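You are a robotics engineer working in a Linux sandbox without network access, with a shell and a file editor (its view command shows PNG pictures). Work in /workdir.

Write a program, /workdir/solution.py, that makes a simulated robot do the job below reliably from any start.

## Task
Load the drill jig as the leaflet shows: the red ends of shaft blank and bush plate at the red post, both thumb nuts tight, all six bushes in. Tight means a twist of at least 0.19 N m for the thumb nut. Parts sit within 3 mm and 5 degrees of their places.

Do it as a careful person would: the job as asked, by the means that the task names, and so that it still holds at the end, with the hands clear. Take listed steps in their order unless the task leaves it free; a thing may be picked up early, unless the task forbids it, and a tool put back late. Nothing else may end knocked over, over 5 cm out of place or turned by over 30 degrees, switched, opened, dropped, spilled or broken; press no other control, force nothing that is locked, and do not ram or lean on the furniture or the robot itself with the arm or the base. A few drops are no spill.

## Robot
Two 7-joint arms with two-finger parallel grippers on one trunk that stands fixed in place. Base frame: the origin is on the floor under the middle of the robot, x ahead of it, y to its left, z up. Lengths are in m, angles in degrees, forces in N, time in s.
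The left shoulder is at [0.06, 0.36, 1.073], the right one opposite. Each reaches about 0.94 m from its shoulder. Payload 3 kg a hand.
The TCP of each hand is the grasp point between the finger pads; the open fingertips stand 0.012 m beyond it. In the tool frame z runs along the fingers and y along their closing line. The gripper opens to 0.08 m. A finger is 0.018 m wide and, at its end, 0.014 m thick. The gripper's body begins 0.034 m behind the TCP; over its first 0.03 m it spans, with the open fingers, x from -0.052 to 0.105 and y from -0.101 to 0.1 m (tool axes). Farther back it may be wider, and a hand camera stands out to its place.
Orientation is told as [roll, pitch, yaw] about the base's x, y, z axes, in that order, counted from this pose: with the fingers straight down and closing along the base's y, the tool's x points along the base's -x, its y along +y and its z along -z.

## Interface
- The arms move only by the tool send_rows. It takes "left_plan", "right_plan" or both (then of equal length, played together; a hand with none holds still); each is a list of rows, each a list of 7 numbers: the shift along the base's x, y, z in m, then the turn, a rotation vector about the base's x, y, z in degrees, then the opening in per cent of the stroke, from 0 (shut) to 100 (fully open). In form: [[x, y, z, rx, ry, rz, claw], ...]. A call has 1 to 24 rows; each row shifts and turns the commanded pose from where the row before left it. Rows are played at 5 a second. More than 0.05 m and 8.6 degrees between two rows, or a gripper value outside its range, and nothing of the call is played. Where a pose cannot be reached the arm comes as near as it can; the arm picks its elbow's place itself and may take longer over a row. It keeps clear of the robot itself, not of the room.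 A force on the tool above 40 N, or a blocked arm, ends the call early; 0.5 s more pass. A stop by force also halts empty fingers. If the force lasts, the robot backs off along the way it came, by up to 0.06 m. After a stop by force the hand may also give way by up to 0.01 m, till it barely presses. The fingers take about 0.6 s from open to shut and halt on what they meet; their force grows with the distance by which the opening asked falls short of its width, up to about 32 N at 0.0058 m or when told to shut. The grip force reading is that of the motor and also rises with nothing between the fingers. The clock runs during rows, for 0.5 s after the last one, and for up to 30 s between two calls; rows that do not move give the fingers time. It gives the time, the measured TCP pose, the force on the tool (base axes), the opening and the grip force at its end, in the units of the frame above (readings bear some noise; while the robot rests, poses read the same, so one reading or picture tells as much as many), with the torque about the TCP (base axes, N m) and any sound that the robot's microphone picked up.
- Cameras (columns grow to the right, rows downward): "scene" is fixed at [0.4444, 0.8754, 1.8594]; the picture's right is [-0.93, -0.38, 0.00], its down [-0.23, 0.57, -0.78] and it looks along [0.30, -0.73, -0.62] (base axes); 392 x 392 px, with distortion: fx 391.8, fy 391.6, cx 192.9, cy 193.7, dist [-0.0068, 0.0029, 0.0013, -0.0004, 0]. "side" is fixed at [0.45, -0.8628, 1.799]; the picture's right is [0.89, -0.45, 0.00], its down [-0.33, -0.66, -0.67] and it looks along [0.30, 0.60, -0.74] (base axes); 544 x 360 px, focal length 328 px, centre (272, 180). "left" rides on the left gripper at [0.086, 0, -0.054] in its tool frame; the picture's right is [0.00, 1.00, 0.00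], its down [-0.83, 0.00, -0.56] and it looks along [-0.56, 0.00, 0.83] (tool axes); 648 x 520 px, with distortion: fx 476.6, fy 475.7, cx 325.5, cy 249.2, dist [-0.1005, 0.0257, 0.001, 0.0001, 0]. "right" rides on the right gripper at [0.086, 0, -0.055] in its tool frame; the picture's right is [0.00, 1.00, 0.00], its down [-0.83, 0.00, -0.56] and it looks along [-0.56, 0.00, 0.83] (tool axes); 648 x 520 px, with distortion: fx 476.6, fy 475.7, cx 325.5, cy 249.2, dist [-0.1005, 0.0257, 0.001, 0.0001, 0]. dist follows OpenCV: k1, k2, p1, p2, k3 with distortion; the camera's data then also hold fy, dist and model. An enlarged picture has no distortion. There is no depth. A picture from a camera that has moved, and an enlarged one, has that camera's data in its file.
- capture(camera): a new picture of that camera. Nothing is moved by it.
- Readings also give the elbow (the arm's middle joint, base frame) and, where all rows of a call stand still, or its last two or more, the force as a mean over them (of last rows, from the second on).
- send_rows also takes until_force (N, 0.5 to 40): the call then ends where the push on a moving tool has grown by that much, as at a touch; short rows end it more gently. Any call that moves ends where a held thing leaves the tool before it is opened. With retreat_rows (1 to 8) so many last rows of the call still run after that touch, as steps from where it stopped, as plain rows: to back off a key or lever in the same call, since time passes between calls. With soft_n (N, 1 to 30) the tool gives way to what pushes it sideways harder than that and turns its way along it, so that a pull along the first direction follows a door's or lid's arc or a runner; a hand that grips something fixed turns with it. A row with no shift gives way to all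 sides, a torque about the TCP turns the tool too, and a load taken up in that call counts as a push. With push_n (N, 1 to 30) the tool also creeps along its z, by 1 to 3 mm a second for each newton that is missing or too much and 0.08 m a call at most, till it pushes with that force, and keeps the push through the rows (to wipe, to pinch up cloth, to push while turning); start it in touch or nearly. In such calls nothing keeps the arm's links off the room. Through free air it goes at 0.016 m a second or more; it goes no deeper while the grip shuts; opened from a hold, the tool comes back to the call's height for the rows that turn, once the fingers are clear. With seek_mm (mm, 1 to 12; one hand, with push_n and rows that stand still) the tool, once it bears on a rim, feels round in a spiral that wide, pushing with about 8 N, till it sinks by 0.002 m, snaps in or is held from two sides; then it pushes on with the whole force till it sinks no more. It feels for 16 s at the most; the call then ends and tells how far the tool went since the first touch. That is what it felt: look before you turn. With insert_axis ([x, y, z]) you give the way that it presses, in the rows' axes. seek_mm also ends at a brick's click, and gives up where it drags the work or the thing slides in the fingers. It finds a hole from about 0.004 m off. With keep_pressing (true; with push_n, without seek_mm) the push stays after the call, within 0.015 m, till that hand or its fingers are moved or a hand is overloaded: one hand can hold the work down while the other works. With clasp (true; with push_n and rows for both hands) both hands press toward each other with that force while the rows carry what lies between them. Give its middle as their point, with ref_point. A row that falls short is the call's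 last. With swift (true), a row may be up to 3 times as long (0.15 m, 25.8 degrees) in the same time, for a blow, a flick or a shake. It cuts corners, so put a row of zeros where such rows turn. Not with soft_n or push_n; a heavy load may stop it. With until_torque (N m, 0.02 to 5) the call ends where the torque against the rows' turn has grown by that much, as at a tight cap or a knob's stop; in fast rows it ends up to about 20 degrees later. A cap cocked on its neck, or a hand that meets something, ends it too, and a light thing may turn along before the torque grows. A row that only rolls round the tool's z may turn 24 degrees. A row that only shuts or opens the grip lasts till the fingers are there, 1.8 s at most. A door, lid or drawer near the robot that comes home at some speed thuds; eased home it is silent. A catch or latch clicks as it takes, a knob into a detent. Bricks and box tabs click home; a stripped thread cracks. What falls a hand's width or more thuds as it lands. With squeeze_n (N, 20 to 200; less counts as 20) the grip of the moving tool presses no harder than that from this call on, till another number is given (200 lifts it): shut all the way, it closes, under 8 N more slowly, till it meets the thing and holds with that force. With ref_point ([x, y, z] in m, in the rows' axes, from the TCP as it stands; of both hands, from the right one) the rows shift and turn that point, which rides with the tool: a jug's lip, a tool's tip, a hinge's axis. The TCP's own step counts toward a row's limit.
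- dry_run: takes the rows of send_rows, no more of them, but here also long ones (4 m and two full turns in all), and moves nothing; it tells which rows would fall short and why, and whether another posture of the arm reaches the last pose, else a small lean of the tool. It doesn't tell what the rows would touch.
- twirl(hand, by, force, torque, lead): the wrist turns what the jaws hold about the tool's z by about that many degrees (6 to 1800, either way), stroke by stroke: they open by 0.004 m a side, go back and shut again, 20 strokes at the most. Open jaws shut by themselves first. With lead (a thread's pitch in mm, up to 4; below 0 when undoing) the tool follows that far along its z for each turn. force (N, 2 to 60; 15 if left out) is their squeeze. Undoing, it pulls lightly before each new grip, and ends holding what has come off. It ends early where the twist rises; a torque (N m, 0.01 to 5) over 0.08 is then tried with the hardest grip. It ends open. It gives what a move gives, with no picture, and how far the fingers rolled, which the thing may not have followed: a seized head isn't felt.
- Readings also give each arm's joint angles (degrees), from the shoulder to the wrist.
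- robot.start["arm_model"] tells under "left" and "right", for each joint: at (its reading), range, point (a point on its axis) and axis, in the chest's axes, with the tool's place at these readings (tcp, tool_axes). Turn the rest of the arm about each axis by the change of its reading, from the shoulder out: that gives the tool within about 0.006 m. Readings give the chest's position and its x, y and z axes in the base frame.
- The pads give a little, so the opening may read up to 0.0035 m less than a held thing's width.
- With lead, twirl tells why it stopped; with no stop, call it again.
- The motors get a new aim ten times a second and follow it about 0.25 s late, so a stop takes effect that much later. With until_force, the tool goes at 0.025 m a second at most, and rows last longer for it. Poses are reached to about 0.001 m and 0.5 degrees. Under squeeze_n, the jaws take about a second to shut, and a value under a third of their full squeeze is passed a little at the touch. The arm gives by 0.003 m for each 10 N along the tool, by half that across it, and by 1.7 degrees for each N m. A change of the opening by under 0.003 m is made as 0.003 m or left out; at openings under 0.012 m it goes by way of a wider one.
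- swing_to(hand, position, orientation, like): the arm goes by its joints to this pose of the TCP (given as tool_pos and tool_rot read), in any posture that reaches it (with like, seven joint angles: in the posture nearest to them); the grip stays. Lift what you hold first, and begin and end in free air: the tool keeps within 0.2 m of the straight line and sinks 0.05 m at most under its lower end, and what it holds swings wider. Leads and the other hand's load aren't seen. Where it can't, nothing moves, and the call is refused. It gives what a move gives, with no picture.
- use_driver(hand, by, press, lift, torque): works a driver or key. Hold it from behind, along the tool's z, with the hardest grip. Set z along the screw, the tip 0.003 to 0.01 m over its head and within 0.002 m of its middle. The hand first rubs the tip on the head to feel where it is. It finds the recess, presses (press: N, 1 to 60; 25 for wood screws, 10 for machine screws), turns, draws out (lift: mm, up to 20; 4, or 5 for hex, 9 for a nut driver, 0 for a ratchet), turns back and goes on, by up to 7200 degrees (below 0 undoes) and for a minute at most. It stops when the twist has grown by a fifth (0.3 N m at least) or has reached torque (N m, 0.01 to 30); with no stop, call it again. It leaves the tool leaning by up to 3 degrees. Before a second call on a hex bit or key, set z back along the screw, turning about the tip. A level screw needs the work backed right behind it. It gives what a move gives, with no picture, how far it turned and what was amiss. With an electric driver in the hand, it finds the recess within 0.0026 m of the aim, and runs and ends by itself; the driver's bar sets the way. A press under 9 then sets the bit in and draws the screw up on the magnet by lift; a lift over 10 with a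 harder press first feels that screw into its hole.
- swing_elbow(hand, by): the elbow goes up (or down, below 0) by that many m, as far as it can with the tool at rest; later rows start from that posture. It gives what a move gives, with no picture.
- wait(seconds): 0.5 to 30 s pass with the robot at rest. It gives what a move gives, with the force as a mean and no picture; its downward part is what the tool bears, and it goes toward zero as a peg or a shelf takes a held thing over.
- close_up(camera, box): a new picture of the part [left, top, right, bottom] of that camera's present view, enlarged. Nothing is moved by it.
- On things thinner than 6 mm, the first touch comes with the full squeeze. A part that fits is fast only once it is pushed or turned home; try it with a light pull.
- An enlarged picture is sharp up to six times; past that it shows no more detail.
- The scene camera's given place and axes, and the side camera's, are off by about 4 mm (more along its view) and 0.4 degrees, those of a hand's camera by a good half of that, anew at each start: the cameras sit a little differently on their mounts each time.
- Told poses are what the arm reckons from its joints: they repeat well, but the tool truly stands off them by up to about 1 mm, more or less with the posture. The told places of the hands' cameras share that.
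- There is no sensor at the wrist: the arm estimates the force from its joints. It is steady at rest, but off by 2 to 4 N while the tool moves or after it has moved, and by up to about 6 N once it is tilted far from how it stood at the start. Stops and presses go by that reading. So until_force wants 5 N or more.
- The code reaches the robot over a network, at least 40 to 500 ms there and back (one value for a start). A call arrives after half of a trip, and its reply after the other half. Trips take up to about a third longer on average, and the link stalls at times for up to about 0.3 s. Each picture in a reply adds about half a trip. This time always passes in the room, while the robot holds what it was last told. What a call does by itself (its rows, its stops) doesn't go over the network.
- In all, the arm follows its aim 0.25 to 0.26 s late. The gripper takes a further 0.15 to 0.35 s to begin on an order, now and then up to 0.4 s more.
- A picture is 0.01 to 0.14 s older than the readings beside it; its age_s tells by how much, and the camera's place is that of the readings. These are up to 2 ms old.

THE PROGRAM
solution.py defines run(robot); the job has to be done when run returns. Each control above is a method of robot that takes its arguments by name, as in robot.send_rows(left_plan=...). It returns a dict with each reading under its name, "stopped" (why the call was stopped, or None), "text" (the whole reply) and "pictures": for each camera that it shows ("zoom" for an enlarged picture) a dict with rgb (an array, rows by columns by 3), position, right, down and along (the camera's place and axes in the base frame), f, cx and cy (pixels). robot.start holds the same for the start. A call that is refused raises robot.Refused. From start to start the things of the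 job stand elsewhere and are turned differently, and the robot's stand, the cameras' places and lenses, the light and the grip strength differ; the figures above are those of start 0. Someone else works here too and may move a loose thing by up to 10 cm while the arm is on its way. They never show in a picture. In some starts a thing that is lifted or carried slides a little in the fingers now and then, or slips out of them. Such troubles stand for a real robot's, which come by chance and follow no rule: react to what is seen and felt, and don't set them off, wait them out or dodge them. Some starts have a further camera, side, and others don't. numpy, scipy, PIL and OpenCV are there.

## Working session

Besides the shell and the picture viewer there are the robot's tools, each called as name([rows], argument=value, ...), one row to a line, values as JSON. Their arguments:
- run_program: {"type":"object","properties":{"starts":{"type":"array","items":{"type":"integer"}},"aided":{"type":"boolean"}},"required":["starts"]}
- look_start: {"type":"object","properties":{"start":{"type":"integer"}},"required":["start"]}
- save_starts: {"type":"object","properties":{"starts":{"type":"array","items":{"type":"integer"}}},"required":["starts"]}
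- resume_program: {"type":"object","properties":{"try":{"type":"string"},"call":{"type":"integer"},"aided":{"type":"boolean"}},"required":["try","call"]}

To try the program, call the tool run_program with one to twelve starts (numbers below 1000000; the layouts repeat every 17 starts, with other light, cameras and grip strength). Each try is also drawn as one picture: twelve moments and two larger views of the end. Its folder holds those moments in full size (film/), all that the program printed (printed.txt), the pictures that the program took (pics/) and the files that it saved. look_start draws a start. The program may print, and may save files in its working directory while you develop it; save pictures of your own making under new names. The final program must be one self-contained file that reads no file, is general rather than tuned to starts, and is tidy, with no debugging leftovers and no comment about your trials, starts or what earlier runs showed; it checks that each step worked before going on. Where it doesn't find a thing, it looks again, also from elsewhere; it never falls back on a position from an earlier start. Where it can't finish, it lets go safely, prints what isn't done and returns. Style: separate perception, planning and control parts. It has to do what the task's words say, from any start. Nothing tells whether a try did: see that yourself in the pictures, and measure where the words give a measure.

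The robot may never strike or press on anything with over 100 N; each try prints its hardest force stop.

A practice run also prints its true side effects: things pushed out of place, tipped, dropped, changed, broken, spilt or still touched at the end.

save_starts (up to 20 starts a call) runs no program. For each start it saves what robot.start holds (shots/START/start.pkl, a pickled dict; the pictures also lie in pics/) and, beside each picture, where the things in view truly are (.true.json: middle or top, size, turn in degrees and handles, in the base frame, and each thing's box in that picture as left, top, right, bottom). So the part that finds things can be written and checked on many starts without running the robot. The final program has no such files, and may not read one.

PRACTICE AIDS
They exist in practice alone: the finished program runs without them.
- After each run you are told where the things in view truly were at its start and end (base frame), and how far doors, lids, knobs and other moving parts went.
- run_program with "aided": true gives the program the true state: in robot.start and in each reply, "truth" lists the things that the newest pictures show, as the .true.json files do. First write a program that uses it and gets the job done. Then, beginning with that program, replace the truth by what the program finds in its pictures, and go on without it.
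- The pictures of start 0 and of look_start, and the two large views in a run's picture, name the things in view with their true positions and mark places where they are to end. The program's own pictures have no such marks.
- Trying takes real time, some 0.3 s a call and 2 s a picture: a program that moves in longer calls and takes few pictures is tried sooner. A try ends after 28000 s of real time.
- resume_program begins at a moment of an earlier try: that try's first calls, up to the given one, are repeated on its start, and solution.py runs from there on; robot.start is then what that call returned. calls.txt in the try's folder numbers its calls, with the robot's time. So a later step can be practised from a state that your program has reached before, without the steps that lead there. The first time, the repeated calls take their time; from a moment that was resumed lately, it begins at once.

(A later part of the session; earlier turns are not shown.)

```bash
cd /workdir && ls -la . src dev runs | head -120 && wc -l src/*.py && cat src/00_head.py src/10_shapes.py
```

```text
.:
total 84
drwxr-xr-x  8 agent agent  4096 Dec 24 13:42 .
drwxr-xr-x 22 root  root   4096 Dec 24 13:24 ..
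-rw-r--r--  1 agent agent   286 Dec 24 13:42 build.py
drwxr-xr-x  2 agent agent  4096 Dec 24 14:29 dev
drwxr-xr-x  2 agent agent  4096 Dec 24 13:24 pics
drwxr-xr-x 28 agent agent  4096 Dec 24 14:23 runs
drwxr-xr-x 19 agent agent  4096 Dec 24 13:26 shots
-rw-r--r--  1 agent agent 49133 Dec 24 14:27 solution.py
drwxr-xr-x  2 agent agent  4096 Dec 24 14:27 src
drwxr-xr-x  3 agent agent  4096 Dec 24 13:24 start0

dev:
total 27844
drwxr-xr-x 2 agent agent    4096 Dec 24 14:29 .
drwxr-xr-x 8 agent agent    4096 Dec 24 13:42 ..
-rw-r--r-- 1 agent agent    1733 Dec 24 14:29 a.txt
-rw-r--r-- 1 agent agent    1595 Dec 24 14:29 b.txt
-rw-r--r-- 1 agent agent  617712 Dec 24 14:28 bench17.pkl
-rw-r--r-- 1 agent agent  617712 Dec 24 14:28 bench18.pkl
-rw-r--r-- 1 agent agent  617712 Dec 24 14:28 bench19.pkl
-rw-r--r-- 1 agent agent  617712 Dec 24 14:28 bench20.pkl
-rw-r--r-- 1 agent agent  617712 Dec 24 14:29 bench21.pkl
-rw-r--r-- 1 agent agent  617712 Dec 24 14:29 bench22.pkl
-rw-r--r-- 1 agent agent  617712 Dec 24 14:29 bench23.pkl
-rw-r--r-- 1 agent agent  617712 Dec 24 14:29 bench24.pkl
-rw-r--r-- 1 agent agent  617712 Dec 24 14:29 bench25.pkl
-rw-r--r-- 1 agent agent  617712 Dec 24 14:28 bench26.pkl
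-rw-r--r-- 1 agent agent  617712 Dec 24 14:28 bench27.pkl
-rw-r--r-- 1 agent agent  617712 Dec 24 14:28 bench28.pkl
-rw-r--r-- 1 agent agent  617712 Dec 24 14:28 bench29.pkl
-rw-r--r-- 1 agent agent  617712 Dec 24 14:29 bench30.pkl
-rw-r--r-- 1 agent agent  617712 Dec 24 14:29 bench31.pkl
-rw-r--r-- 1 agent agent  617712 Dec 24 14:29 bench32.pkl
-rw-r--r-- 1 agent agent  617712 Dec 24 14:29 bench33.pkl
-rw-r--r-- 1 agent agent    8928 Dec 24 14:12 cal.pkl
-rw-r--r-- 1 agent agent    1000 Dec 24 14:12 data.py
-rw-r--r-- 1 agent agent     369 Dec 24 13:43 exp1.py
-rw-r--r-- 1 agent agent    2173 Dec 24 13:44 exp2.py
-rw-r--r-- 1 agent agent    4403 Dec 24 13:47 exp3.py
-rw-r--r-- 1 agent agent    1497 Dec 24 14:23 exp4.py
-rw-r--r-- 1 agent agent    1640 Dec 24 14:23 exp5.py
-rw-r--r-- 1 agent agent    2274 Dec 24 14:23 exp_base.py
-rw-r--r-- 1 agent agent    1779 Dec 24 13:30 geo.py
-rw-r--r-- 1 agent agent   49133 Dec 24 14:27 lib.py
-rw-r--r-- 1 agent agent    1965 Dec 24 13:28 lib0.py
-rw-r--r-- 1 agent agent    1183 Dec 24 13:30 m1.py
-rw-r--r-- 1 agent agent     972 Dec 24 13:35 m2.py
-rw-r--r-- 1 agent agent     527 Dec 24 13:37 m3.pkl
-rw-r--r-- 1 agent agent    5544 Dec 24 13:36 m3.py
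-rw-r--r-- 1 agent agent    5719 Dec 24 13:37 m4.py
-rw-r--r-- 1 agent agent    1471 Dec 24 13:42 m5.py
-rw-r--r-- 1 agent agent    1324 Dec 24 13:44 m6.py
-rw-r--r-- 1 agent agent     992 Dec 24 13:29 mont.py
-rw-r--r-- 1 agent agent     455 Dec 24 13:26 ov.py
-rw-r--r-- 1 agent agent 3502789 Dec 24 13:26 ov0.png
-rw-r--r-- 1 agent agent 3504450 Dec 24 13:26 ov1.png
-rw-r--r-- 1 agent agent 3633865 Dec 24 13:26 ov2.png
-rw-r--r-- 1 agent agent     647 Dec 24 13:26 ov2.py
-rw-r--r-- 1 agent agent 3647273 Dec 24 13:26 ov3.png
-rw-r--r-- 1 agent agent    1434 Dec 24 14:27 p1.py
-rw-r--r-- 1 agent agent 1721577 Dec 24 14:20 t.png
-rw-r--r-- 1 agent agent 1737944 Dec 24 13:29 t2.png
-rw-r--r-- 1 agent agent     555 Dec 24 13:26 tr.py
-rw-r--r-- 1 agent agent    2469 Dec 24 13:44 util.py
-rw-r--r-- 1 agent agent     188 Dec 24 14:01 v1.py
-rw-r--r-- 1 agent agent     672 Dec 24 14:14 v10.py
-rw-r--r-- 1 agent agent    1032 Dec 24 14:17 v11.py
-rw-r--r-- 1 agent agent    1044 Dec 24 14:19 v12.py
-rw-r--r-- 1 agent agent     581 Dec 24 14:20 v13.py
-rw-r--r-- 1 agent agent     348 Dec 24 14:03 v2.py
-rw-r--r-- 1 agent agent     931 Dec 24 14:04 v3.py
-rw-r--r-- 1 agent agent     804 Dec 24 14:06 v4.py
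-rw-r--r-- 1 agent agent     666 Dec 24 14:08 v5.py
-rw-r--r-- 1 agent agent    1087 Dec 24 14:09 v6.py
-rw-r--r-- 1 agent agent    1040 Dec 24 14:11 v7.py
-rw-r--r-- 1 agent agent     647 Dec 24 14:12 v8.py
-rw-r--r-- 1 agent agent     236 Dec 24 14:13 v9.py

runs:
total 112
drwxr-xr-x 28 agent agent 4096 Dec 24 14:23 .
drwxr-xr-x  8 agent agent 4096 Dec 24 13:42 ..
drwxr-xr-x  3 agent agent 4096 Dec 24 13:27 002_start3
drwxr-xr-x  4 agent agent 4096 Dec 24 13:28 003_start0
drwxr-xr-x  4 agent agent 4096 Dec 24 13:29 004_start0
drwxr-xr-x  4 agent agent 4096 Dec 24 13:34 005_start0
drwxr-xr-x  4 agent agent 4096 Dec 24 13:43 006_start0
drwxr-xr-x  4 agent agent 4096 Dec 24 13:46 007_start0
drwxr-xr-x  4 agent agent 4096 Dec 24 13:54 008_start0
drwxr-xr-x  4 agent agent 4096 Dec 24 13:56 009_start18
drwxr-xr-x  4 agent agent 4096 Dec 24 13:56 009_start20
drwxr-xr-x  4 agent agent 4096 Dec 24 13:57 009_start21
drwxr-xr-x  4 agent agent 4096 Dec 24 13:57 009_start31
drwxr-xr-x  4 agent agent 4096 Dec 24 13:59 010_start17
drwxr-xr-x  4 agent agent 4096 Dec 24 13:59 010_start19
drwxr-xr-x  4 agent agent 4096 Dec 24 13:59 010_start22
drwxr-xr-x  4 agent agent 4096 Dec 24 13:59 010_start23
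drwxr-xr-x  4 agent agent 4096 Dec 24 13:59 010_start24
drwxr-xr-x  4 agent agent 4096 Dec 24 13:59 010_start25
drwxr-xr-x  4 agent agent 4096 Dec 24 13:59 010_start26
drwxr-xr-x  4 agent agent 4096 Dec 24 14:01 011_start27
drwxr-xr-x  4 agent agent 4096 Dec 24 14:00 011_start28
drwxr-xr-x  4 agent agent 4096 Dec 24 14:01 011_start29
drwxr-xr-x  4 agent agent 4096 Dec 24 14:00 011_start30
drwxr-xr-x  4 agent agent 4096 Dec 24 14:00 011_start32
drwxr-xr-x  4 agent agent 4096 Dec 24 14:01 011_start33
drwxr-xr-x  4 agent agent 4096 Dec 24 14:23 012_start0
drwxr-xr-x  4 agent agent 4096 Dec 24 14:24 013_start0

src:
total 68
drwxr-xr-x 2 agent agent  4096 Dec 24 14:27 .
drwxr-xr-x 8 agent agent  4096 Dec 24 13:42 ..
-rw-r--r-- 1 agent agent  2720 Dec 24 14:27 00_head.py
-rw-r--r-- 1 agent agent  9652 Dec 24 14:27 10_shapes.py
-rw-r--r-- 1 agent agent 10977 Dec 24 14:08 20_view.py
-rw-r--r-- 1 agent agent  7540 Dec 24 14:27 30_survey.py
-rw-r--r-- 1 agent agent  3767 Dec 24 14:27 40_bench.py
   98 src/00_head.py
  219 src/10_shapes.py
  221 src/20_view.py
  162 src/30_survey.py
   75 src/40_bench.py
  219 src/50_plan.py
   99 src/60_arm.py
 1093 total
"""Load the drill jig: vee blocks, shaft blank, bush plate, thumb nuts, drill bushes.

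The right arm does the work and sees with its hand camera; the left arm stands aside.
The file has four parts: the shapes of the things, perception, planning and control,
followed by the job itself. Lengths are in metres and angles in degrees.
"""

import math
from dataclasses import dataclass
from functools import cached_property
from itertools import product

import cv2
import numpy as np
from scipy import ndimage
from scipy.spatial.transform import Rotation

MM = 0.001
X, Y, Z = np.eye(3)


# ======================================================================================
# Geometry
# ======================================================================================

def unit(v):
    v = np.asarray(v, float)
    return v / np.maximum(np.linalg.norm(v, axis=-1, keepdims=True), 1e-12)


def norm(v):
    return float(np.linalg.norm(v))


def turn(axis, degrees):
    return Rotation.from_rotvec(np.asarray(axis, float) * degrees, degrees=True).as_matrix()


def turn_vector(rot):
    return Rotation.from_matrix(rot).as_rotvec(degrees=True)


def heading(v):
    return math.degrees(math.atan2(v[1], v[0]))


def angle_between(a, b):
    return math.degrees(math.acos(np.clip(unit(a) @ unit(b), -1, 1)))


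def wrap(degrees, period=360.0):
    return (degrees + period / 2) % period - period / 2


def shortest_turn(a, b):
    """The smallest rotation that takes direction a to direction b."""
    axis = np.cross(a, b)
    return turn(unit(axis) if norm(axis) > 1e-9 else X, angle_between(a, b))


class Pose:
    """A place and an orientation; the columns of rot are the thing's own axes."""

    def __init__(self, pos, rot=None):
        self.pos = np.array(pos, float)
        self.rot = np.eye(3) if rot is None else np.array(rot, float)

    def __call__(self, points):
        return np.asarray(points, float) @ self.rot.T + self.pos

    def __matmul__(self, other):
        return Pose(self(other.pos), self.rot @ other.rot)

    def inverse(self):
        return Pose(-self.rot.T @ self.pos, self.rot.T)

    def local(self, points):
        return (np.asarray(points, float) - self.pos) @ self.rot

    def shifted(self, shift):
        return Pose(self.pos + shift, self.rot)

    def axis(self, index):
        return self.rot[:, index]


FINGERS_DOWN = np.diag([-1.0, 1.0, -1.0])


def hand_rot(yaw, tilt=0.0, roll=0.0):
    """The tool's axes. Tilt turns about the closing line and, above zero, raises the camera."""
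    return turn(Z, yaw) @ turn(Y, tilt) @ turn(X, roll) @ FINGERS_DOWN


def hand_angles(rot):
    return Rotation.from_matrix(rot @ FINGERS_DOWN).as_euler("ZYX", degrees=True)


# ======================================================================================
# Shapes of the things
#
# Each thing has its origin in the middle of its underside (the shaft: on its axis), z up,
# and, if it has a red end, x toward that end.
# ======================================================================================

POST_X = 134 * MM
POCKET_X = (53.7 * MM, -61.7 * MM)
POCKET_FLOOR, DECK_TOP, SHOULDER_TOP, STUD_TOP = 10 * MM, 16 * MM, 43 * MM, 68 * MM
JIG_HALF = (155 * MM, 33 * MM)
PLATE_HALF, PLATE_HEIGHT = (149 * MM, 16 * MM), 12 * MM
BUSH_HOLE_X = tuple(x * MM for x in (72, 33, 6, -21, -48, -75))
VEE_HALF, VEE_HEIGHT, GROOVE = (15 * MM, 18 * MM), 30 * MM, 9 * MM
SHAFT_HALF, SHAFT_RADIUS = 125 * MM, 5 * MM
NUT_RADIUS, NUT_HEIGHT = 13 * MM, 14 * MM
HEAD_RADIUS, SHANK_RADIUS, SHANK_LENGTH, BUSH_HEIGHT = 8 * MM, 4.4 * MM, 10 * MM, 20 * MM
RACK_HALF, RACK_HEIGHT = (52 * MM, 34 * MM), 15 * MM
RACK_HOLES = [(x * MM, y * MM) for x in (-36, 0, 36) for y in (-18, 18)]


def line(a, b, step=2.5 * MM):
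    """Points along a straight edge, clear of its corners, with their directions."""
    a, b = np.asarray(a, float), np.asarray(b, float)
    count = max(2, int(norm(b - a) / step))
    share = 0.06 + 0.88 * (np.arange(count) + 0.5) / count
    return a + share[:, None] * (b - a), np.tile(unit(b - a), (count, 1))


def frame(x0, x1, y0, y1, z, step=2.5 * MM):
    corners = [(x0, y0, z), (x1, y0, z), (x1, y1, z), (x0, y1, z)]
    return [line(corners[i - 1], corners[i], step) for i in range(4)]


def circle(centre, radius, count=16, toward=None):
    """Points round a circle about z; with toward, only the part that faces that place."""
    angle = np.arange(count) * 2 * np.pi / count
    out = np.stack([np.cos(angle), np.sin(angle), 0 * angle], axis=1)
    if toward is not None:
        out = out[out @ (toward - centre) > radius]
    return np.asarray(centre) + radius * out, np.cross(Z, out)


def flanks(x, radius, z0, z1, eye, step=2 * MM):
    """The two outline edges of an upright cylinder at (x, 0), as seen from eye."""
    to_eye = (eye - x * X) * [1, 1, 0]
    near = radius / max(norm(to_eye), 1e-9)
    if near > 0.7:
        return []
    ahead, aside = unit(to_eye), np.cross(Z, unit(to_eye)) * math.sqrt(1 - near ** 2)
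    feet = [x * X + radius * (near * ahead + side * aside) for side in (1, -1)]
    return [line(foot + z0 * Z, foot + z1 * Z, step) for foot in feet]


def prism(profile, half_length, eye, step=2 * MM):
    """The edges that eye sees of a body drawn out along x from an anticlockwise (y, z) profile."""
    corners = np.array([(0, y, z) for y, z in profile])
    sides = np.roll(corners, -1, axis=0) - corners
    facing = np.einsum("ij,ij->i", np.cross(sides, X), eye - corners) > 0
    edges = []
    for i, corner in enumerate(corners):
        outer = np.cross(sides[i - 1], sides[i])[0] > 0
        if (facing[i - 1] or facing[i]) if outer else (facing[i - 1] and facing[i]):
            edges.append(line(corner - half_length * X, corner + half_length * X, step))
        for end in (1, -1):
            if facing[i] or end * eye[0] > half_length:
                start = corner + end * half_length * X
                edges.append(line(start, start + sides[i], step))
    return edges


def post_edges(eye):
    edges = []
    for x in (POST_X, -POST_X):
        edges += flanks(x, 8 * MM, DECK_TOP + 2 * MM, SHOULDER_TOP - 2 * MM, eye)
        edges += flanks(x, 4 * MM, SHOULDER_TOP + 2 * MM, STUD_TOP - 2 * MM, eye)
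        edges.append(circle((x, 0, STUD_TOP), 3 * MM, 12))
    return edges


def jig_edges(eye):
    edges = post_edges(eye) + frame(112 * MM, 145 * MM, -27 * MM, -11 * MM, DECK_TOP, 4 * MM)
    for x in POCKET_X:
        edges += frame(x - 15.5 * MM, x + 15.5 * MM, -18.5 * MM, 18.5 * MM, DECK_TOP, 4 * MM)
    for x in (151 * MM, -151 * MM):
        edges += [circle((x, y, 12.5 * MM), 4.2 * MM, 8) for y in (26 * MM, -26 * MM)]
    return edges


def plate_edges(eye):
    (x, y), z = PLATE_HALF, PLATE_HEIGHT
    edges = frame(-x, x, -y, y, z, 8 * MM)
    edges += [line((band, -y, z), (band, y, z), 4 * MM) for band in (92 * MM, 116 * MM)]
    edges += [circle((hole, 0, z), 4.55 * MM, 14) for hole in BUSH_HOLE_X]
    return edges + [circle((hole, 0, z), 4.15 * MM, 14) for hole in (POST_X, -POST_X)]


def vee_edges(eye):
    (x, y), z = VEE_HALF, VEE_HEIGHT
    profile = [(-y, 0), (y, 0), (y, z), (GROOVE, z), (0, z - GROOVE), (-GROOVE, z), (-y, z)]
    return prism(profile, x, eye)


def shaft_edges(eye):
    along_x = turn(Y, 90)
    eye = along_x.T @ eye
    edges = flanks(0, SHAFT_RADIUS, -112 * MM, 94 * MM, eye, 4 * MM)
    edges += flanks(0, 4 * MM, 96 * MM, SHAFT_HALF, eye)
    edges += [circle(95 * MM * Z, 4.5 * MM, 24, eye)]
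    edges += [circle(end * SHAFT_HALF * Z, 3.6 * MM, 24, eye) for end in (1, -1)]
    return [(points @ along_x.T, ways @ along_x.T) for points, ways in edges]


def rack_edges(eye):
    (x, y), z = RACK_HALF, RACK_HEIGHT
    return frame(-x, x, -y, y, z, 5 * MM) + [circle((*hole, z), 5.1 * MM, 10) for hole in RACK_HOLES]


def face_edges(z, radii, side, eye):
    """Circles on a round thing's end face, which looks up (side 1) or down (side -1)."""
    if side * (eye[2] - z) < 0.1 * norm(eye):
        return [circle(z * Z, radii[0], 32, eye)]
    return [circle(z * Z, radius, max(12, round(4 * radius / MM))) for radius in radii]


def nut_edges(eye):
    edges = flanks(0, NUT_RADIUS, 1 * MM, NUT_HEIGHT - 1 * MM, eye)
    side = 1 if eye[2] > NUT_HEIGHT / 2 else -1
    return edges + face_edges(NUT_HEIGHT * (1 + side) / 2, (12 * MM, 4.7 * MM), side, eye)


def bush_edges(eye):
    edges = flanks(0, HEAD_RADIUS, SHANK_LENGTH + 1 * MM, BUSH_HEIGHT - 1 * MM, eye, 1 * MM)
    rise = (eye[2] - SHANK_LENGTH) / max(norm(eye[:2]), 1e-6)
    if rise > 1.2:
        edges += [circle(BUSH_HEIGHT * Z, 7.35 * MM, 28), circle(18.4 * MM * Z, 1.45 * MM, 20)]
    else:
        edges += face_edges(BUSH_HEIGHT, (7.3 * MM, 3 * MM), 1, eye)
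    bare = SHANK_LENGTH - 1 * MM - max(rise, 0) * 6.7 * MM
    if bare > 3 * MM:
        edges += flanks(0, SHANK_RADIUS, 1 * MM, bare, eye, 1 * MM)
    if rise < 1.2:
        edges += face_edges(0, (3.7 * MM,), -1, eye) + face_edges(SHANK_LENGTH, (7.4 * MM,), -1, eye)
    return edges


def spread(low, high, step):
    return np.linspace(low, high, math.ceil((high - low) / step) + 1)


def block(low, high, step=1.4 * MM):
    """Points on the faces of a box."""
    points = np.stack(np.meshgrid(*map(spread, low, high, [step] * 3)), axis=-1).reshape(-1, 3)
    return points[np.any((points == low) | (points == high), axis=1)]


def disc(radius, inner=0.0, step=1.4 * MM):
    rings = [circle(0 * Z, r, max(1, math.ceil(2 * np.pi * r / step)))[0] for r in spread(inner, radius, step)]
    return np.vstack(rings)


def drum(radius, z0, z1, step=1.4 * MM):
    """Points on the faces of an upright cylinder."""
    face, rim = disc(radius, 0, step), disc(radius, radius, step)
    return np.vstack([face + z0 * Z, face + z1 * Z] + [rim + z * Z for z in spread(z0, z1, step)])


def slab(half, height):
    return block((-half[0], -half[1], 0), (*half, height))


def jig_skin():
    post = np.vstack([drum(8 * MM, DECK_TOP, SHOULDER_TOP), drum(4 * MM, SHOULDER_TOP, STUD_TOP)])
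    return np.vstack([slab(JIG_HALF, DECK_TOP), post + POST_X * X, post - POST_X * X])


def blocks(*boxes_mm, step=1.4 * MM):
    return np.vstack([block(*np.array(box) * MM, step) for box in boxes_mm])


@dataclass(eq=False)
class Kind:
    """What is known of a kind of thing.

    rests lists the ways it can lie on the bench, the usual one first: each as its axes and the
    height of its middle. spins are the turns about its own z that leave it as it was.
    """
    name: str
    edges: object
    skin: np.ndarray
    middle: np.ndarray
    rests: list
    spins: tuple = (0,)


UPRIGHT, HEAD_DOWN, ANY_SPIN = np.eye(3), turn(Y, 180), tuple(range(0, 360, 10))
JIG = Kind("jig", jig_edges, jig_skin(), DECK_TOP / 2 * Z, [(UPRIGHT, DECK_TOP / 2)])
RACK = Kind("rack", rack_edges, slab(RACK_HALF, RACK_HEIGHT), RACK_HEIGHT / 2 * Z,
            [(UPRIGHT, RACK_HEIGHT / 2)], (0, 180))
PLATE = Kind("bush plate", plate_edges, slab(PLATE_HALF, PLATE_HEIGHT), PLATE_HEIGHT / 2 * Z,
             [(UPRIGHT, PLATE_HEIGHT / 2)])
SHAFT = Kind("shaft blank", shaft_edges, drum(SHAFT_RADIUS, -SHAFT_HALF, SHAFT_HALF) @ turn(Y, 90).T, 0 * Z,
             [(UPRIGHT, 19 * MM), (UPRIGHT, SHAFT_RADIUS)])
VEE = Kind("vee block", vee_edges, slab(VEE_HALF, VEE_HEIGHT), VEE_HEIGHT / 2 * Z,
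           [(UPRIGHT, VEE_HEIGHT / 2), (turn(X, 90), VEE_HALF[1]), (turn(Y, 90), VEE_HALF[0]),
            (HEAD_DOWN, VEE_HEIGHT / 2)], (0, 180))
NUT = Kind("thumb nut", nut_edges, drum(NUT_RADIUS, 0, NUT_HEIGHT), NUT_HEIGHT / 2 * Z,
           [(UPRIGHT, NUT_HEIGHT / 2), (turn(Y, 90), NUT_RADIUS)], ANY_SPIN)
BUSH = Kind("drill bush", bush_edges,
            np.vstack([drum(SHANK_RADIUS, 0, SHANK_LENGTH), drum(HEAD_RADIUS, SHANK_LENGTH, BUSH_HEIGHT)]),
            BUSH_HEIGHT / 2 * Z,
            [(UPRIGHT, BUSH_HEIGHT / 2), (turn(Y, 90), HEAD_RADIUS), (turn(Y, 69), 7.4 * MM),
             (HEAD_DOWN, BUSH_HEIGHT / 2)], ANY_SPIN)
CRADLE = Kind("cradle", None, blocks(((-76, -14, 0), (76, 14, 7)), ((63, -14, 7), (76, 14, 22)),
                                     ((-76, -14, 7), (-63, 14, 22))), 0 * Z, [])
STAND = Kind("roller stand", None, blocks(((-19, -111, 23), (170, 111, 23)), ((17, -90, 64), (75, 90, 64)),
                                          ((45, -115, 100), (170, -85, 100)), ((88, -115, 100), (170, 70, 100))),
             0 * Z, [])
SMALL_KINDS = (VEE, NUT, BUSH)
```

```bash
cd /workdir && cat src/20_view.py src/30_survey.py
```

```text
# ======================================================================================
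# Perception: the hand camera and the fitting of edges
# ======================================================================================

class Camera:
    """The hand camera's lens and its place on the tool, which calibration corrects."""

    def __init__(self, picture, tool):
        self.lens = picture
        self.size = np.array(picture["rgb"].shape[1::-1])
        self.told = tool.inverse() @ Pose(picture["position"], self.axes(picture))
        self.mount = Pose(self.told.pos, self.told.rot)

    @staticmethod
    def axes(picture):
        told = np.stack([picture["right"], picture["down"], picture["along"]], axis=1)
        return Rotation.from_matrix(told).as_matrix()

    def tool_to_see(self, point, rot, distance):
        """The tool pose with these axes from which point is in the middle of the picture."""
        return Pose(point - rot @ (self.mount.pos + distance * self.mount.axis(2)), rot)

    def box_round(self, tool, points, most_zoom=4.0):
        """The part of the camera's view to enlarge so that it shows these points."""
        pixels = to_pixels(self.lens, (tool @ self.mount).local(points))
        low, high = pixels.min(axis=0), pixels.max(axis=0)
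        half = self.size / 2 * np.clip(((high - low) / self.size).max(), 1 / most_zoom, 1)
        middle = np.clip((low + high) / 2, half, self.size - half)
        return [int(v) for v in (*(middle - half), *(middle + half))]


def to_pixels(lens, points):
    depth = np.maximum(points[..., 2], 1e-4)
    x, y = np.clip(points[..., 0] / depth, -1.5, 1.5), np.clip(points[..., 1] / depth, -1.5, 1.5)
    if lens.get("dist") is not None:
        k1, k2, p1, p2, k3 = lens["dist"]
        r2 = x * x + y * y
        gain = 1 + r2 * (k1 + r2 * (k2 + r2 * k3))
        x, y = (x * gain + 2 * p1 * x * y + p2 * (r2 + 2 * x * x),
                y * gain + 2 * p2 * x * y + p1 * (r2 + 2 * y * y))
    return np.stack([lens["f"] * x + lens["cx"], lens.get("fy", lens["f"]) * y + lens["cy"]], axis=-1)


def sample(image, pixels):
    """The image's values at an array of pixel places with two leading dimensions."""
    pixels = pixels.astype(np.float32)
    return cv2.remap(image, pixels[..., 0], pixels[..., 1], cv2.INTER_LINEAR)


def finger_boxes(gap):
    """Low and high corners, in the tool's axes, of boxes that hold the two fingers."""
    parts = [((-9.3, -0.5, -8), (9.3, 15, 12)), ((-10, 7, -17), (10, 22, -8)),
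             ((-11, 10, -36), (11, 27, -17))]
    boxes = []
    for part in parts:
        corners = np.array(part) * MM + gap / 2 * Y
        boxes += [corners, np.sort(corners * [1, -1, 1], axis=0)]
    return boxes


BENCH, RED, BLUE, BRASS, PLAIN, DARK, BRIGHT = range(7)


def colour_classes(image):
    """For each pixel, from 0 to 1: is it the bench's green, red, blue, brass, none of these, and so on."""
    red, green, blue = np.moveaxis(image + 4, 2, 0)

    def lead(value, rival, least, full):
        return np.clip(((value - rival) / value - least) / (full - least), 0, 1)

    greenness = 1 - np.maximum(red, blue) / green
    on_bench = greenness > 0.12
    usual, level = (np.median(greenness[on_bench]), np.median(green[on_bench])) if on_bench.any() else (0.2, 150)
    bench = lead(green, np.maximum(red, blue), 0.35 * usual, 0.6 * usual)
    reds = lead(red, np.maximum(green, blue), 0.25, 0.4)
    blues = lead(blue, np.maximum(red, green), 0.12, 0.22)
    brass = lead(np.minimum(red, green), blue, 0.15, 0.3) * (1 - bench) * (1 - reds)
    plain = 1 - np.maximum.reduce([bench, reds, blues, brass])
    bright = np.clip((np.minimum(red, green) / level - 0.8) / 0.35, 0, 1)
    return np.stack([bench, reds, blues, brass, plain, plain * (1 - bright), plain * bright], axis=2)


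class View:
    """One picture of the hand camera, with the tool's pose and opening when it was taken."""

    def __init__(self, picture, camera, tool_pos, gap):
        self.lens, self.camera, self.gap = picture, camera, gap
        self.tool = Pose(tool_pos, camera.axes(picture) @ camera.told.rot.T)
        self.image = cv2.GaussianBlur(picture["rgb"].astype(np.float32), (0, 0), 0.8)
        self.size = np.array(self.image.shape[1::-1])

    @property
    def pose(self):
        return self.tool @ self.camera.mount

    @cached_property
    def colours(self):
        """The colour classes and, as a last layer, where the picture shows more than a finger."""
        clear = np.ones(self.image.shape[:2], np.float32)
        for box in finger_boxes(self.gap):
            corners = to_pixels(self.lens, self.camera.mount.local(block(*box, 20 * MM)))
            cv2.fillConvexPoly(clear, cv2.convexHull(corners.astype(np.int32)), 0)
        clear = cv2.erode(clear, np.ones((9, 9)))[..., None]
        return np.concatenate([colour_classes(self.image) * clear, clear], axis=2).astype(np.float32)

    def project(self, points):
        return to_pixels(self.lens, self.pose.local(points))

    def shows(self, points, border=3):
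        """Which points are inside the picture and not behind a finger."""
        pixels = self.project(points)
        shown = np.all((pixels > border) & (pixels < self.size - 1 - border), axis=-1)
        eye = self.camera.mount.pos
        rays = self.tool.local(points) - eye
        rays[np.abs(rays) < 1e-9] = 1e-9
        for low, high in finger_boxes(self.gap):
            a, b = (low - eye) / rays, (high - eye) / rays
            enters, leaves = np.minimum(a, b).max(axis=-1), np.maximum(a, b).min(axis=-1)
            shown &= (enters > leaves) | (enters > 1)
        return shown

    def match_edges(self, points, ways, reach):
        """Look across each model edge, reach metres each way, for an edge in the picture.

        Gives how far off that edge is (m; nan if there is none), and how fast a shift of the
        point along each of the base's axes moves the model edge across itself.
        """
        pixels = self.project(points)
        along = unit(self.project(points + 0.1 * MM * ways) - pixels)
        across = along[:, ::-1] * [1, -1]
        scale = self.lens["f"] / self.pose.local(points)[:, 2]
        slopes = np.stack([((self.project(points + 0.1 * MM * e) - pixels) * across).sum(axis=1)
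                           for e in (X, Y, Z)], axis=1) / (0.1 * MM * scale[:, None])
        span = max(reach * np.median(scale), 1.5)
        steps = np.arange(-round(2 * span) - 2, round(2 * span) + 3) * 0.5
        middle = pixels[:, None] + steps[None, :, None] * across[:, None]
        left, right = (sample(self.image, middle + side * along[:, None]) for side in (-1, 1))
        profile = (left + right + sample(self.image, middle)) / 3
        level = np.sqrt(profile.mean(axis=2)[:, 1:-1] + 20) / 10
        strength = np.linalg.norm(profile[:, 2:] - profile[:, :-2], axis=2) / level
        crosswise = np.linalg.norm(right - left, axis=2)[:, 2:-2] / 2 / level[:, 1:-1]
        before, at, after = strength[:, :-2], strength[:, 1:-1], strength[:, 2:]
        is_edge = (at >= before) & (at > after) & (at > 3) & (at > 1.5 * crosswise)
        score = np.where(is_edge, np.sqrt(at) * np.exp(-(steps[2:-2] / span) ** 2), 0)
        best = np.arange(len(points)), score.argmax(axis=1)
        curve = np.minimum(before[best] - 2 * at[best] + after[best], -1e-6)
        offset = steps[2:-2][best[1]] + 0.25 * (before[best] - after[best]) / curve
        return np.where(score[best] > 0, offset / scale, np.nan), slopes


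class Body:
    """A shape with a pose to be fitted.

    slack says how far the pose may be off: three shifts (m) and three turns (degrees),
    along the columns of axes and about pivot, a point of the shape.
    """

    def __init__(self, edges, pose, slack, axes=np.eye(3), pivot=(0, 0, 0), hidden=None):
        self.edges, self.pose, self.axes, self.pivot, self.hidden = edges, pose, axes, pivot, hidden
        self.slack = np.concatenate([slack[:3], np.radians(slack[3:])])
        self.support, self.seen = 0.0, 0

    def edges_in(self, view):
        edges = self.edges(self.pose.local(view.pose.pos)) + [np.empty((2, 0, 3))]
        points, ways = map(np.vstack, zip(*edges))
        points, ways = self.pose(points), ways @ self.pose.rot.T
        shown = view.shows(points)
        if self.hidden is not None:
            shown &= ~self.hidden(view.pose.pos, points)
        return points[shown], ways[shown]


def nudged(pose, step, axes, pivot):
    rot = Rotation.from_rotvec(axes @ step[3:]).as_matrix()
    return Pose(pivot + rot @ (pose.pos - pivot) + axes @ step[:3], rot @ pose.rot)


def fit_bodies(views, bodies, reaches_mm=(3, 2, 1.2, 0.8, 0.5), calibrate=False):
    """Move the bodies (and, to calibrate, the camera's mount) till their edges meet the pictures'.

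    Leaves in each body how many edge points were in view and the share of them that fit.
    """
    camera = views[0].camera
    mount_slack = np.array([6 * MM] * 3 + [0.01] * 3) * calibrate
    slack = np.concatenate([body.slack for body in bodies] + [mount_slack])
    moved = np.zeros(len(slack))
    for reach in np.array(reaches_mm) * MM:
        rows, misses, owners = [], [], []
        for view in views:
            for index, body in enumerate(bodies):
                points, ways = body.edges_in(view)
                if len(points) == 0:
                    continue
                miss, slopes = view.match_edges(points, ways, reach)
                row = np.zeros((len(points), len(bodies) + 1, 2, 3))
                arms = points - body.pose(body.pivot)
                row[:, index] = np.stack([slopes, np.cross(arms, slopes)], axis=1) @ body.axes
                arms = points - view.pose.pos
                row[:, -1] = -np.stack([slopes, np.cross(arms, slopes)], axis=1) @ view.tool.rot
                rows.append(row.reshape(len(points), -1) * slack)
                misses.append(miss)
                owners.append(np.full(len(points), index))
        if not rows:
            return
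        rows, misses, owners = np.vstack(rows), np.concatenate(misses), np.concatenate(owners)
        found, misses = np.isfinite(misses), np.nan_to_num(misses)
        step, spread = np.zeros(len(slack)), reach / 3
        for _ in range(5):
            weight = found / (spread ** 2 + (misses - rows @ step) ** 2) / 4
            normal = rows.T @ (rows * weight[:, None]) + np.eye(len(slack))
            step = np.linalg.solve(normal, rows.T @ (weight * misses) - moved)
        moved += step
        fits = found & (np.abs(misses - rows @ step) < 0.35 * MM)
        steps = (step * slack).reshape(-1, 6)
        for index, body in enumerate(bodies):
            body.pose = nudged(body.pose, steps[index], body.axes, body.pose(body.pivot))
            body.seen = int((owners == index).sum())
            body.support = fits[owners == index].sum() / max(body.seen, 1)
        camera.mount = nudged(camera.mount, steps[-1], np.eye(3), camera.mount.pos)




# ======================================================================================
# Perception: plans of the bench, and finding things in them
# ======================================================================================

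CELL = 2 * MM
TALLEST = 76 * MM
LEAST_SUPPORT = 0.48


class Grid:
    """Square cells over a part of the bench."""

    def __init__(self, low, high, cell=CELL):
        self.low, self.cell = np.array(low[:2], float), cell
        self.shape = tuple(np.round((np.array(high[:2]) - self.low) / cell).astype(int) + 1)
        self.places = self.low + cell * np.stack(np.indices(self.shape), axis=-1)

    def at_height(self, z):
        return np.dstack([self.places, np.full(self.shape, z)]).astype(np.float32)

    def cells_of(self, points):
        """An index of the cells under these points; those outside count to the rim."""
        cells = np.clip(np.rint((points[..., :2] - self.low) / self.cell), 0, np.array(self.shape) - 1)
        return cells[..., 0].astype(int), cells[..., 1].astype(int)


def grown(heights, margin):
    """The heights with each thing made wider by the margin."""
    reach = round(margin / CELL)
    offsets = np.indices((2 * reach + 1,) * 2) - reach
    return cv2.dilate(heights, (np.hypot(*offsets) < reach + 0.5).astype(np.uint8))


def colours_at(views, points):
    """The colour classes at these points as a mean over the views, and how many views show each."""
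    total = sum(sample(view.colours, view.project(points)) for view in views)
    return total[..., :-1] / np.maximum(total[..., -1:], 0.5), total[..., -1]


def bench_level(views, grid, levels):
    """The bench's height: the views agree best on the outlines of things about a centimetre over it."""
    def blur(z):
        colours, count = colours_at(views, grid.at_height(z + 10 * MM))
        bench = colours[count > 1.9, BENCH]
        return (bench * (1 - bench)).mean() if len(bench) > 1000 else 1.0
    return min(levels, key=blur)


def carve_heights(views, grid, bench_z):
    """How high things may stand on each cell, and which cells are on the bench.

    Space through which the views see bare bench is empty; the rest is taken for solid.
    """
    heights = np.zeros(grid.shape, np.float32)
    for height in np.arange(0, TALLEST, 3 * MM):
        colours, count = colours_at(views, grid.at_height(bench_z + height))
        empty = colours[..., BENCH] * count > np.clip(0.25 * count, 0.6, 1.5)
        if height == 0:
            bare = empty
        standing = heights > height - 2 * MM if height > VEE_HEIGHT else True
        heights[~empty & standing] = height + 1.5 * MM
    front, right = (np.argmax(share > 0.6 * share.max()) + 3 for share in (bare.mean(axis=1), bare.mean(axis=0)))
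    area = np.zeros(grid.shape, bool)
    area[front:, right:] = True
    return heights * area, area


def patch(x0, x1, y0, y1):
    return block((x0 * MM, y0 * MM, 0), (x1 * MM, y1 * MM, 0))


def ring(inner, outer):
    return disc(outer * MM, inner * MM)


def surround(x, y, near, far):
    """A band round a rectangle of these half sizes (mm)."""
    points = patch(-x - far, x + far, -y - far, y + far)
    return points[np.any(np.abs(points[:, :2]) > np.array([x + near, y + near]) * MM, axis=1)]


# What each kind looks like from above: heights at which to look, the step in yaw, the least
# score that counts, and a list of weight, colour class and region.
PATTERNS = {
    JIG: ((16,), 2, 0.6, [(0.35, PLAIN, patch(-145, 105, -25, 25)), (0.35, RED, patch(114, 143, -25, -13)),
                          (0.3, BENCH, surround(155, 33, 5, 12))]),
    PLATE: ((12,), 1.5, 0.5, [(0.4, BLUE, patch(-147, 90, -14, 14)), (0.3, RED, patch(94, 114, -14, 14)),
                              (0.3, BENCH, surround(149, 16, 3, 8))]),
    SHAFT: ((19, 5), 1.5, 0.6, [(0.3, PLAIN, patch(-123, 92, -3, 3)), (0.4, RED, patch(97, 123, -2, 2)),
                                (0.3, BENCH, surround(15, 4, 3, 8) + 110 * MM * X)]),
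    RACK: ((15,), 3, 0.6, [(0.6, DARK, patch(-50, 50, -32, 32)), (0.4, BENCH, surround(52, 34, 4, 10))]),
    STAND: ((20,), 3, 0.7, [(0.3, DARK, ring(0, 9)), (0.3, BRIGHT, ring(13, 17)),
                            (0.2, BRIGHT, patch(-15, 15, -105, 105)), (0.2, BENCH, patch(-32, -24, -110, 110)),
                            (-0.3, BENCH, patch(20, 60, -105, 105))]),
    VEE: ((30,), 15, 0.6, [(0.6, DARK, patch(-13, 13, -16, 16)), (0.4, BENCH, surround(15, 18, 8, 14))]),
    NUT: ((14,), 360, 0.35, [(0.8, BRASS, ring(0, 11)), (0.3, BRIGHT, ring(6, 11)), (-0.8, BRASS, ring(17, 21)),
                             (0.2, BENCH, ring(17, 21))]),
    BUSH: ((20, 25, 12), 360, 0.25, [(1, BRIGHT, ring(0, 7)), (-1, BRIGHT, ring(12, 15)),
                                     (-1, BRASS, ring(0, 15))]),
}


def match_pattern(kind, views, grid, bench_z, most):
    """The likeliest places of a kind of thing, best first, each as a pose on the bench and a score."""
    heights, yaw_step, least, regions = PATTERNS[kind]
    half = math.ceil(max(np.linalg.norm(points, axis=1).max() for *_, points in regions) / grid.cell)
    stencil = Grid(-half * grid.cell * np.ones(2), half * grid.cell * np.ones(2), grid.cell)
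    best, best_yaw = np.zeros(grid.shape), np.zeros(grid.shape)
    for height in heights:
        colours, _ = colours_at(views, grid.at_height(bench_z + height * MM))
        for yaw in np.arange(0, 360 / min(len(kind.spins), 2), yaw_step):
            score = 0
            for weight, colour, points in regions:
                kernel = np.zeros(stencil.shape, np.float32)
                np.add.at(kernel, stencil.cells_of(points @ turn(Z, yaw).T), weight / len(points))
                score += cv2.filter2D(colours[..., colour], -1, kernel, borderType=cv2.BORDER_CONSTANT)
            best_yaw[score > best] = yaw
            best = np.maximum(best, score)
    found = []
    while len(found) < most and best.max() > least:
        cell = np.unravel_index(best.argmax(), grid.shape)
        found.append((Pose([*grid.places[cell], bench_z], turn(Z, best_yaw[cell])), best.max()))
        best[np.linalg.norm(grid.places - grid.places[cell], axis=2) < max(0.7 * half * grid.cell, 14 * MM)] = 0
    return found


@dataclass(eq=False)
class Thing:
    """likeness is its score in a plan of the bench; support is the share of its edges that close views confirm."""
    kind: Kind
    pose: Pose
    support: float = 0.0
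    likeness: float = 0.0
    seated: bool = False

    @property
    def middle(self):
        return self.pose(self.kind.middle)

    @property
    def upright(self):
        return self.pose.rot[2, 2] > 0.98


def fit_thing(kind, views, pose, reaches_mm=(4, 3, 2, 1.2, 0.8, 0.5), slack=(5, 5, 1, 0, 0, 10), hidden=None):
    """The thing at the pose near this one that suits the views best. slack: mm and degrees."""
    body = Body(kind.edges, pose, np.array(slack) * [MM, MM, MM, 1, 1, 1], pivot=kind.middle, hidden=hidden)
    fit_bodies(views, [body], reaches_mm)
    return Thing(kind, body.pose, body.support if body.seen >= 12 else 0.0)


def resting_poses(kind, rest, place):
    """The poses, one for each distinct heading, of a thing that rests like this on that place."""
    rot, height = rest
    if kind.spins is ANY_SPIN and abs(rot[2, 2]) > 0.99:
        yaws = [0]
    else:
        yaws = range(0, 360 if kind is BUSH or kind is VEE and abs(rot[2, 2]) < 0.1 else 180, 30)
    rots = [turn(Z, yaw) @ rot for yaw in yaws]
    return [Pose(place + height * Z - rot @ kind.middle, rot) for rot in rots]
```

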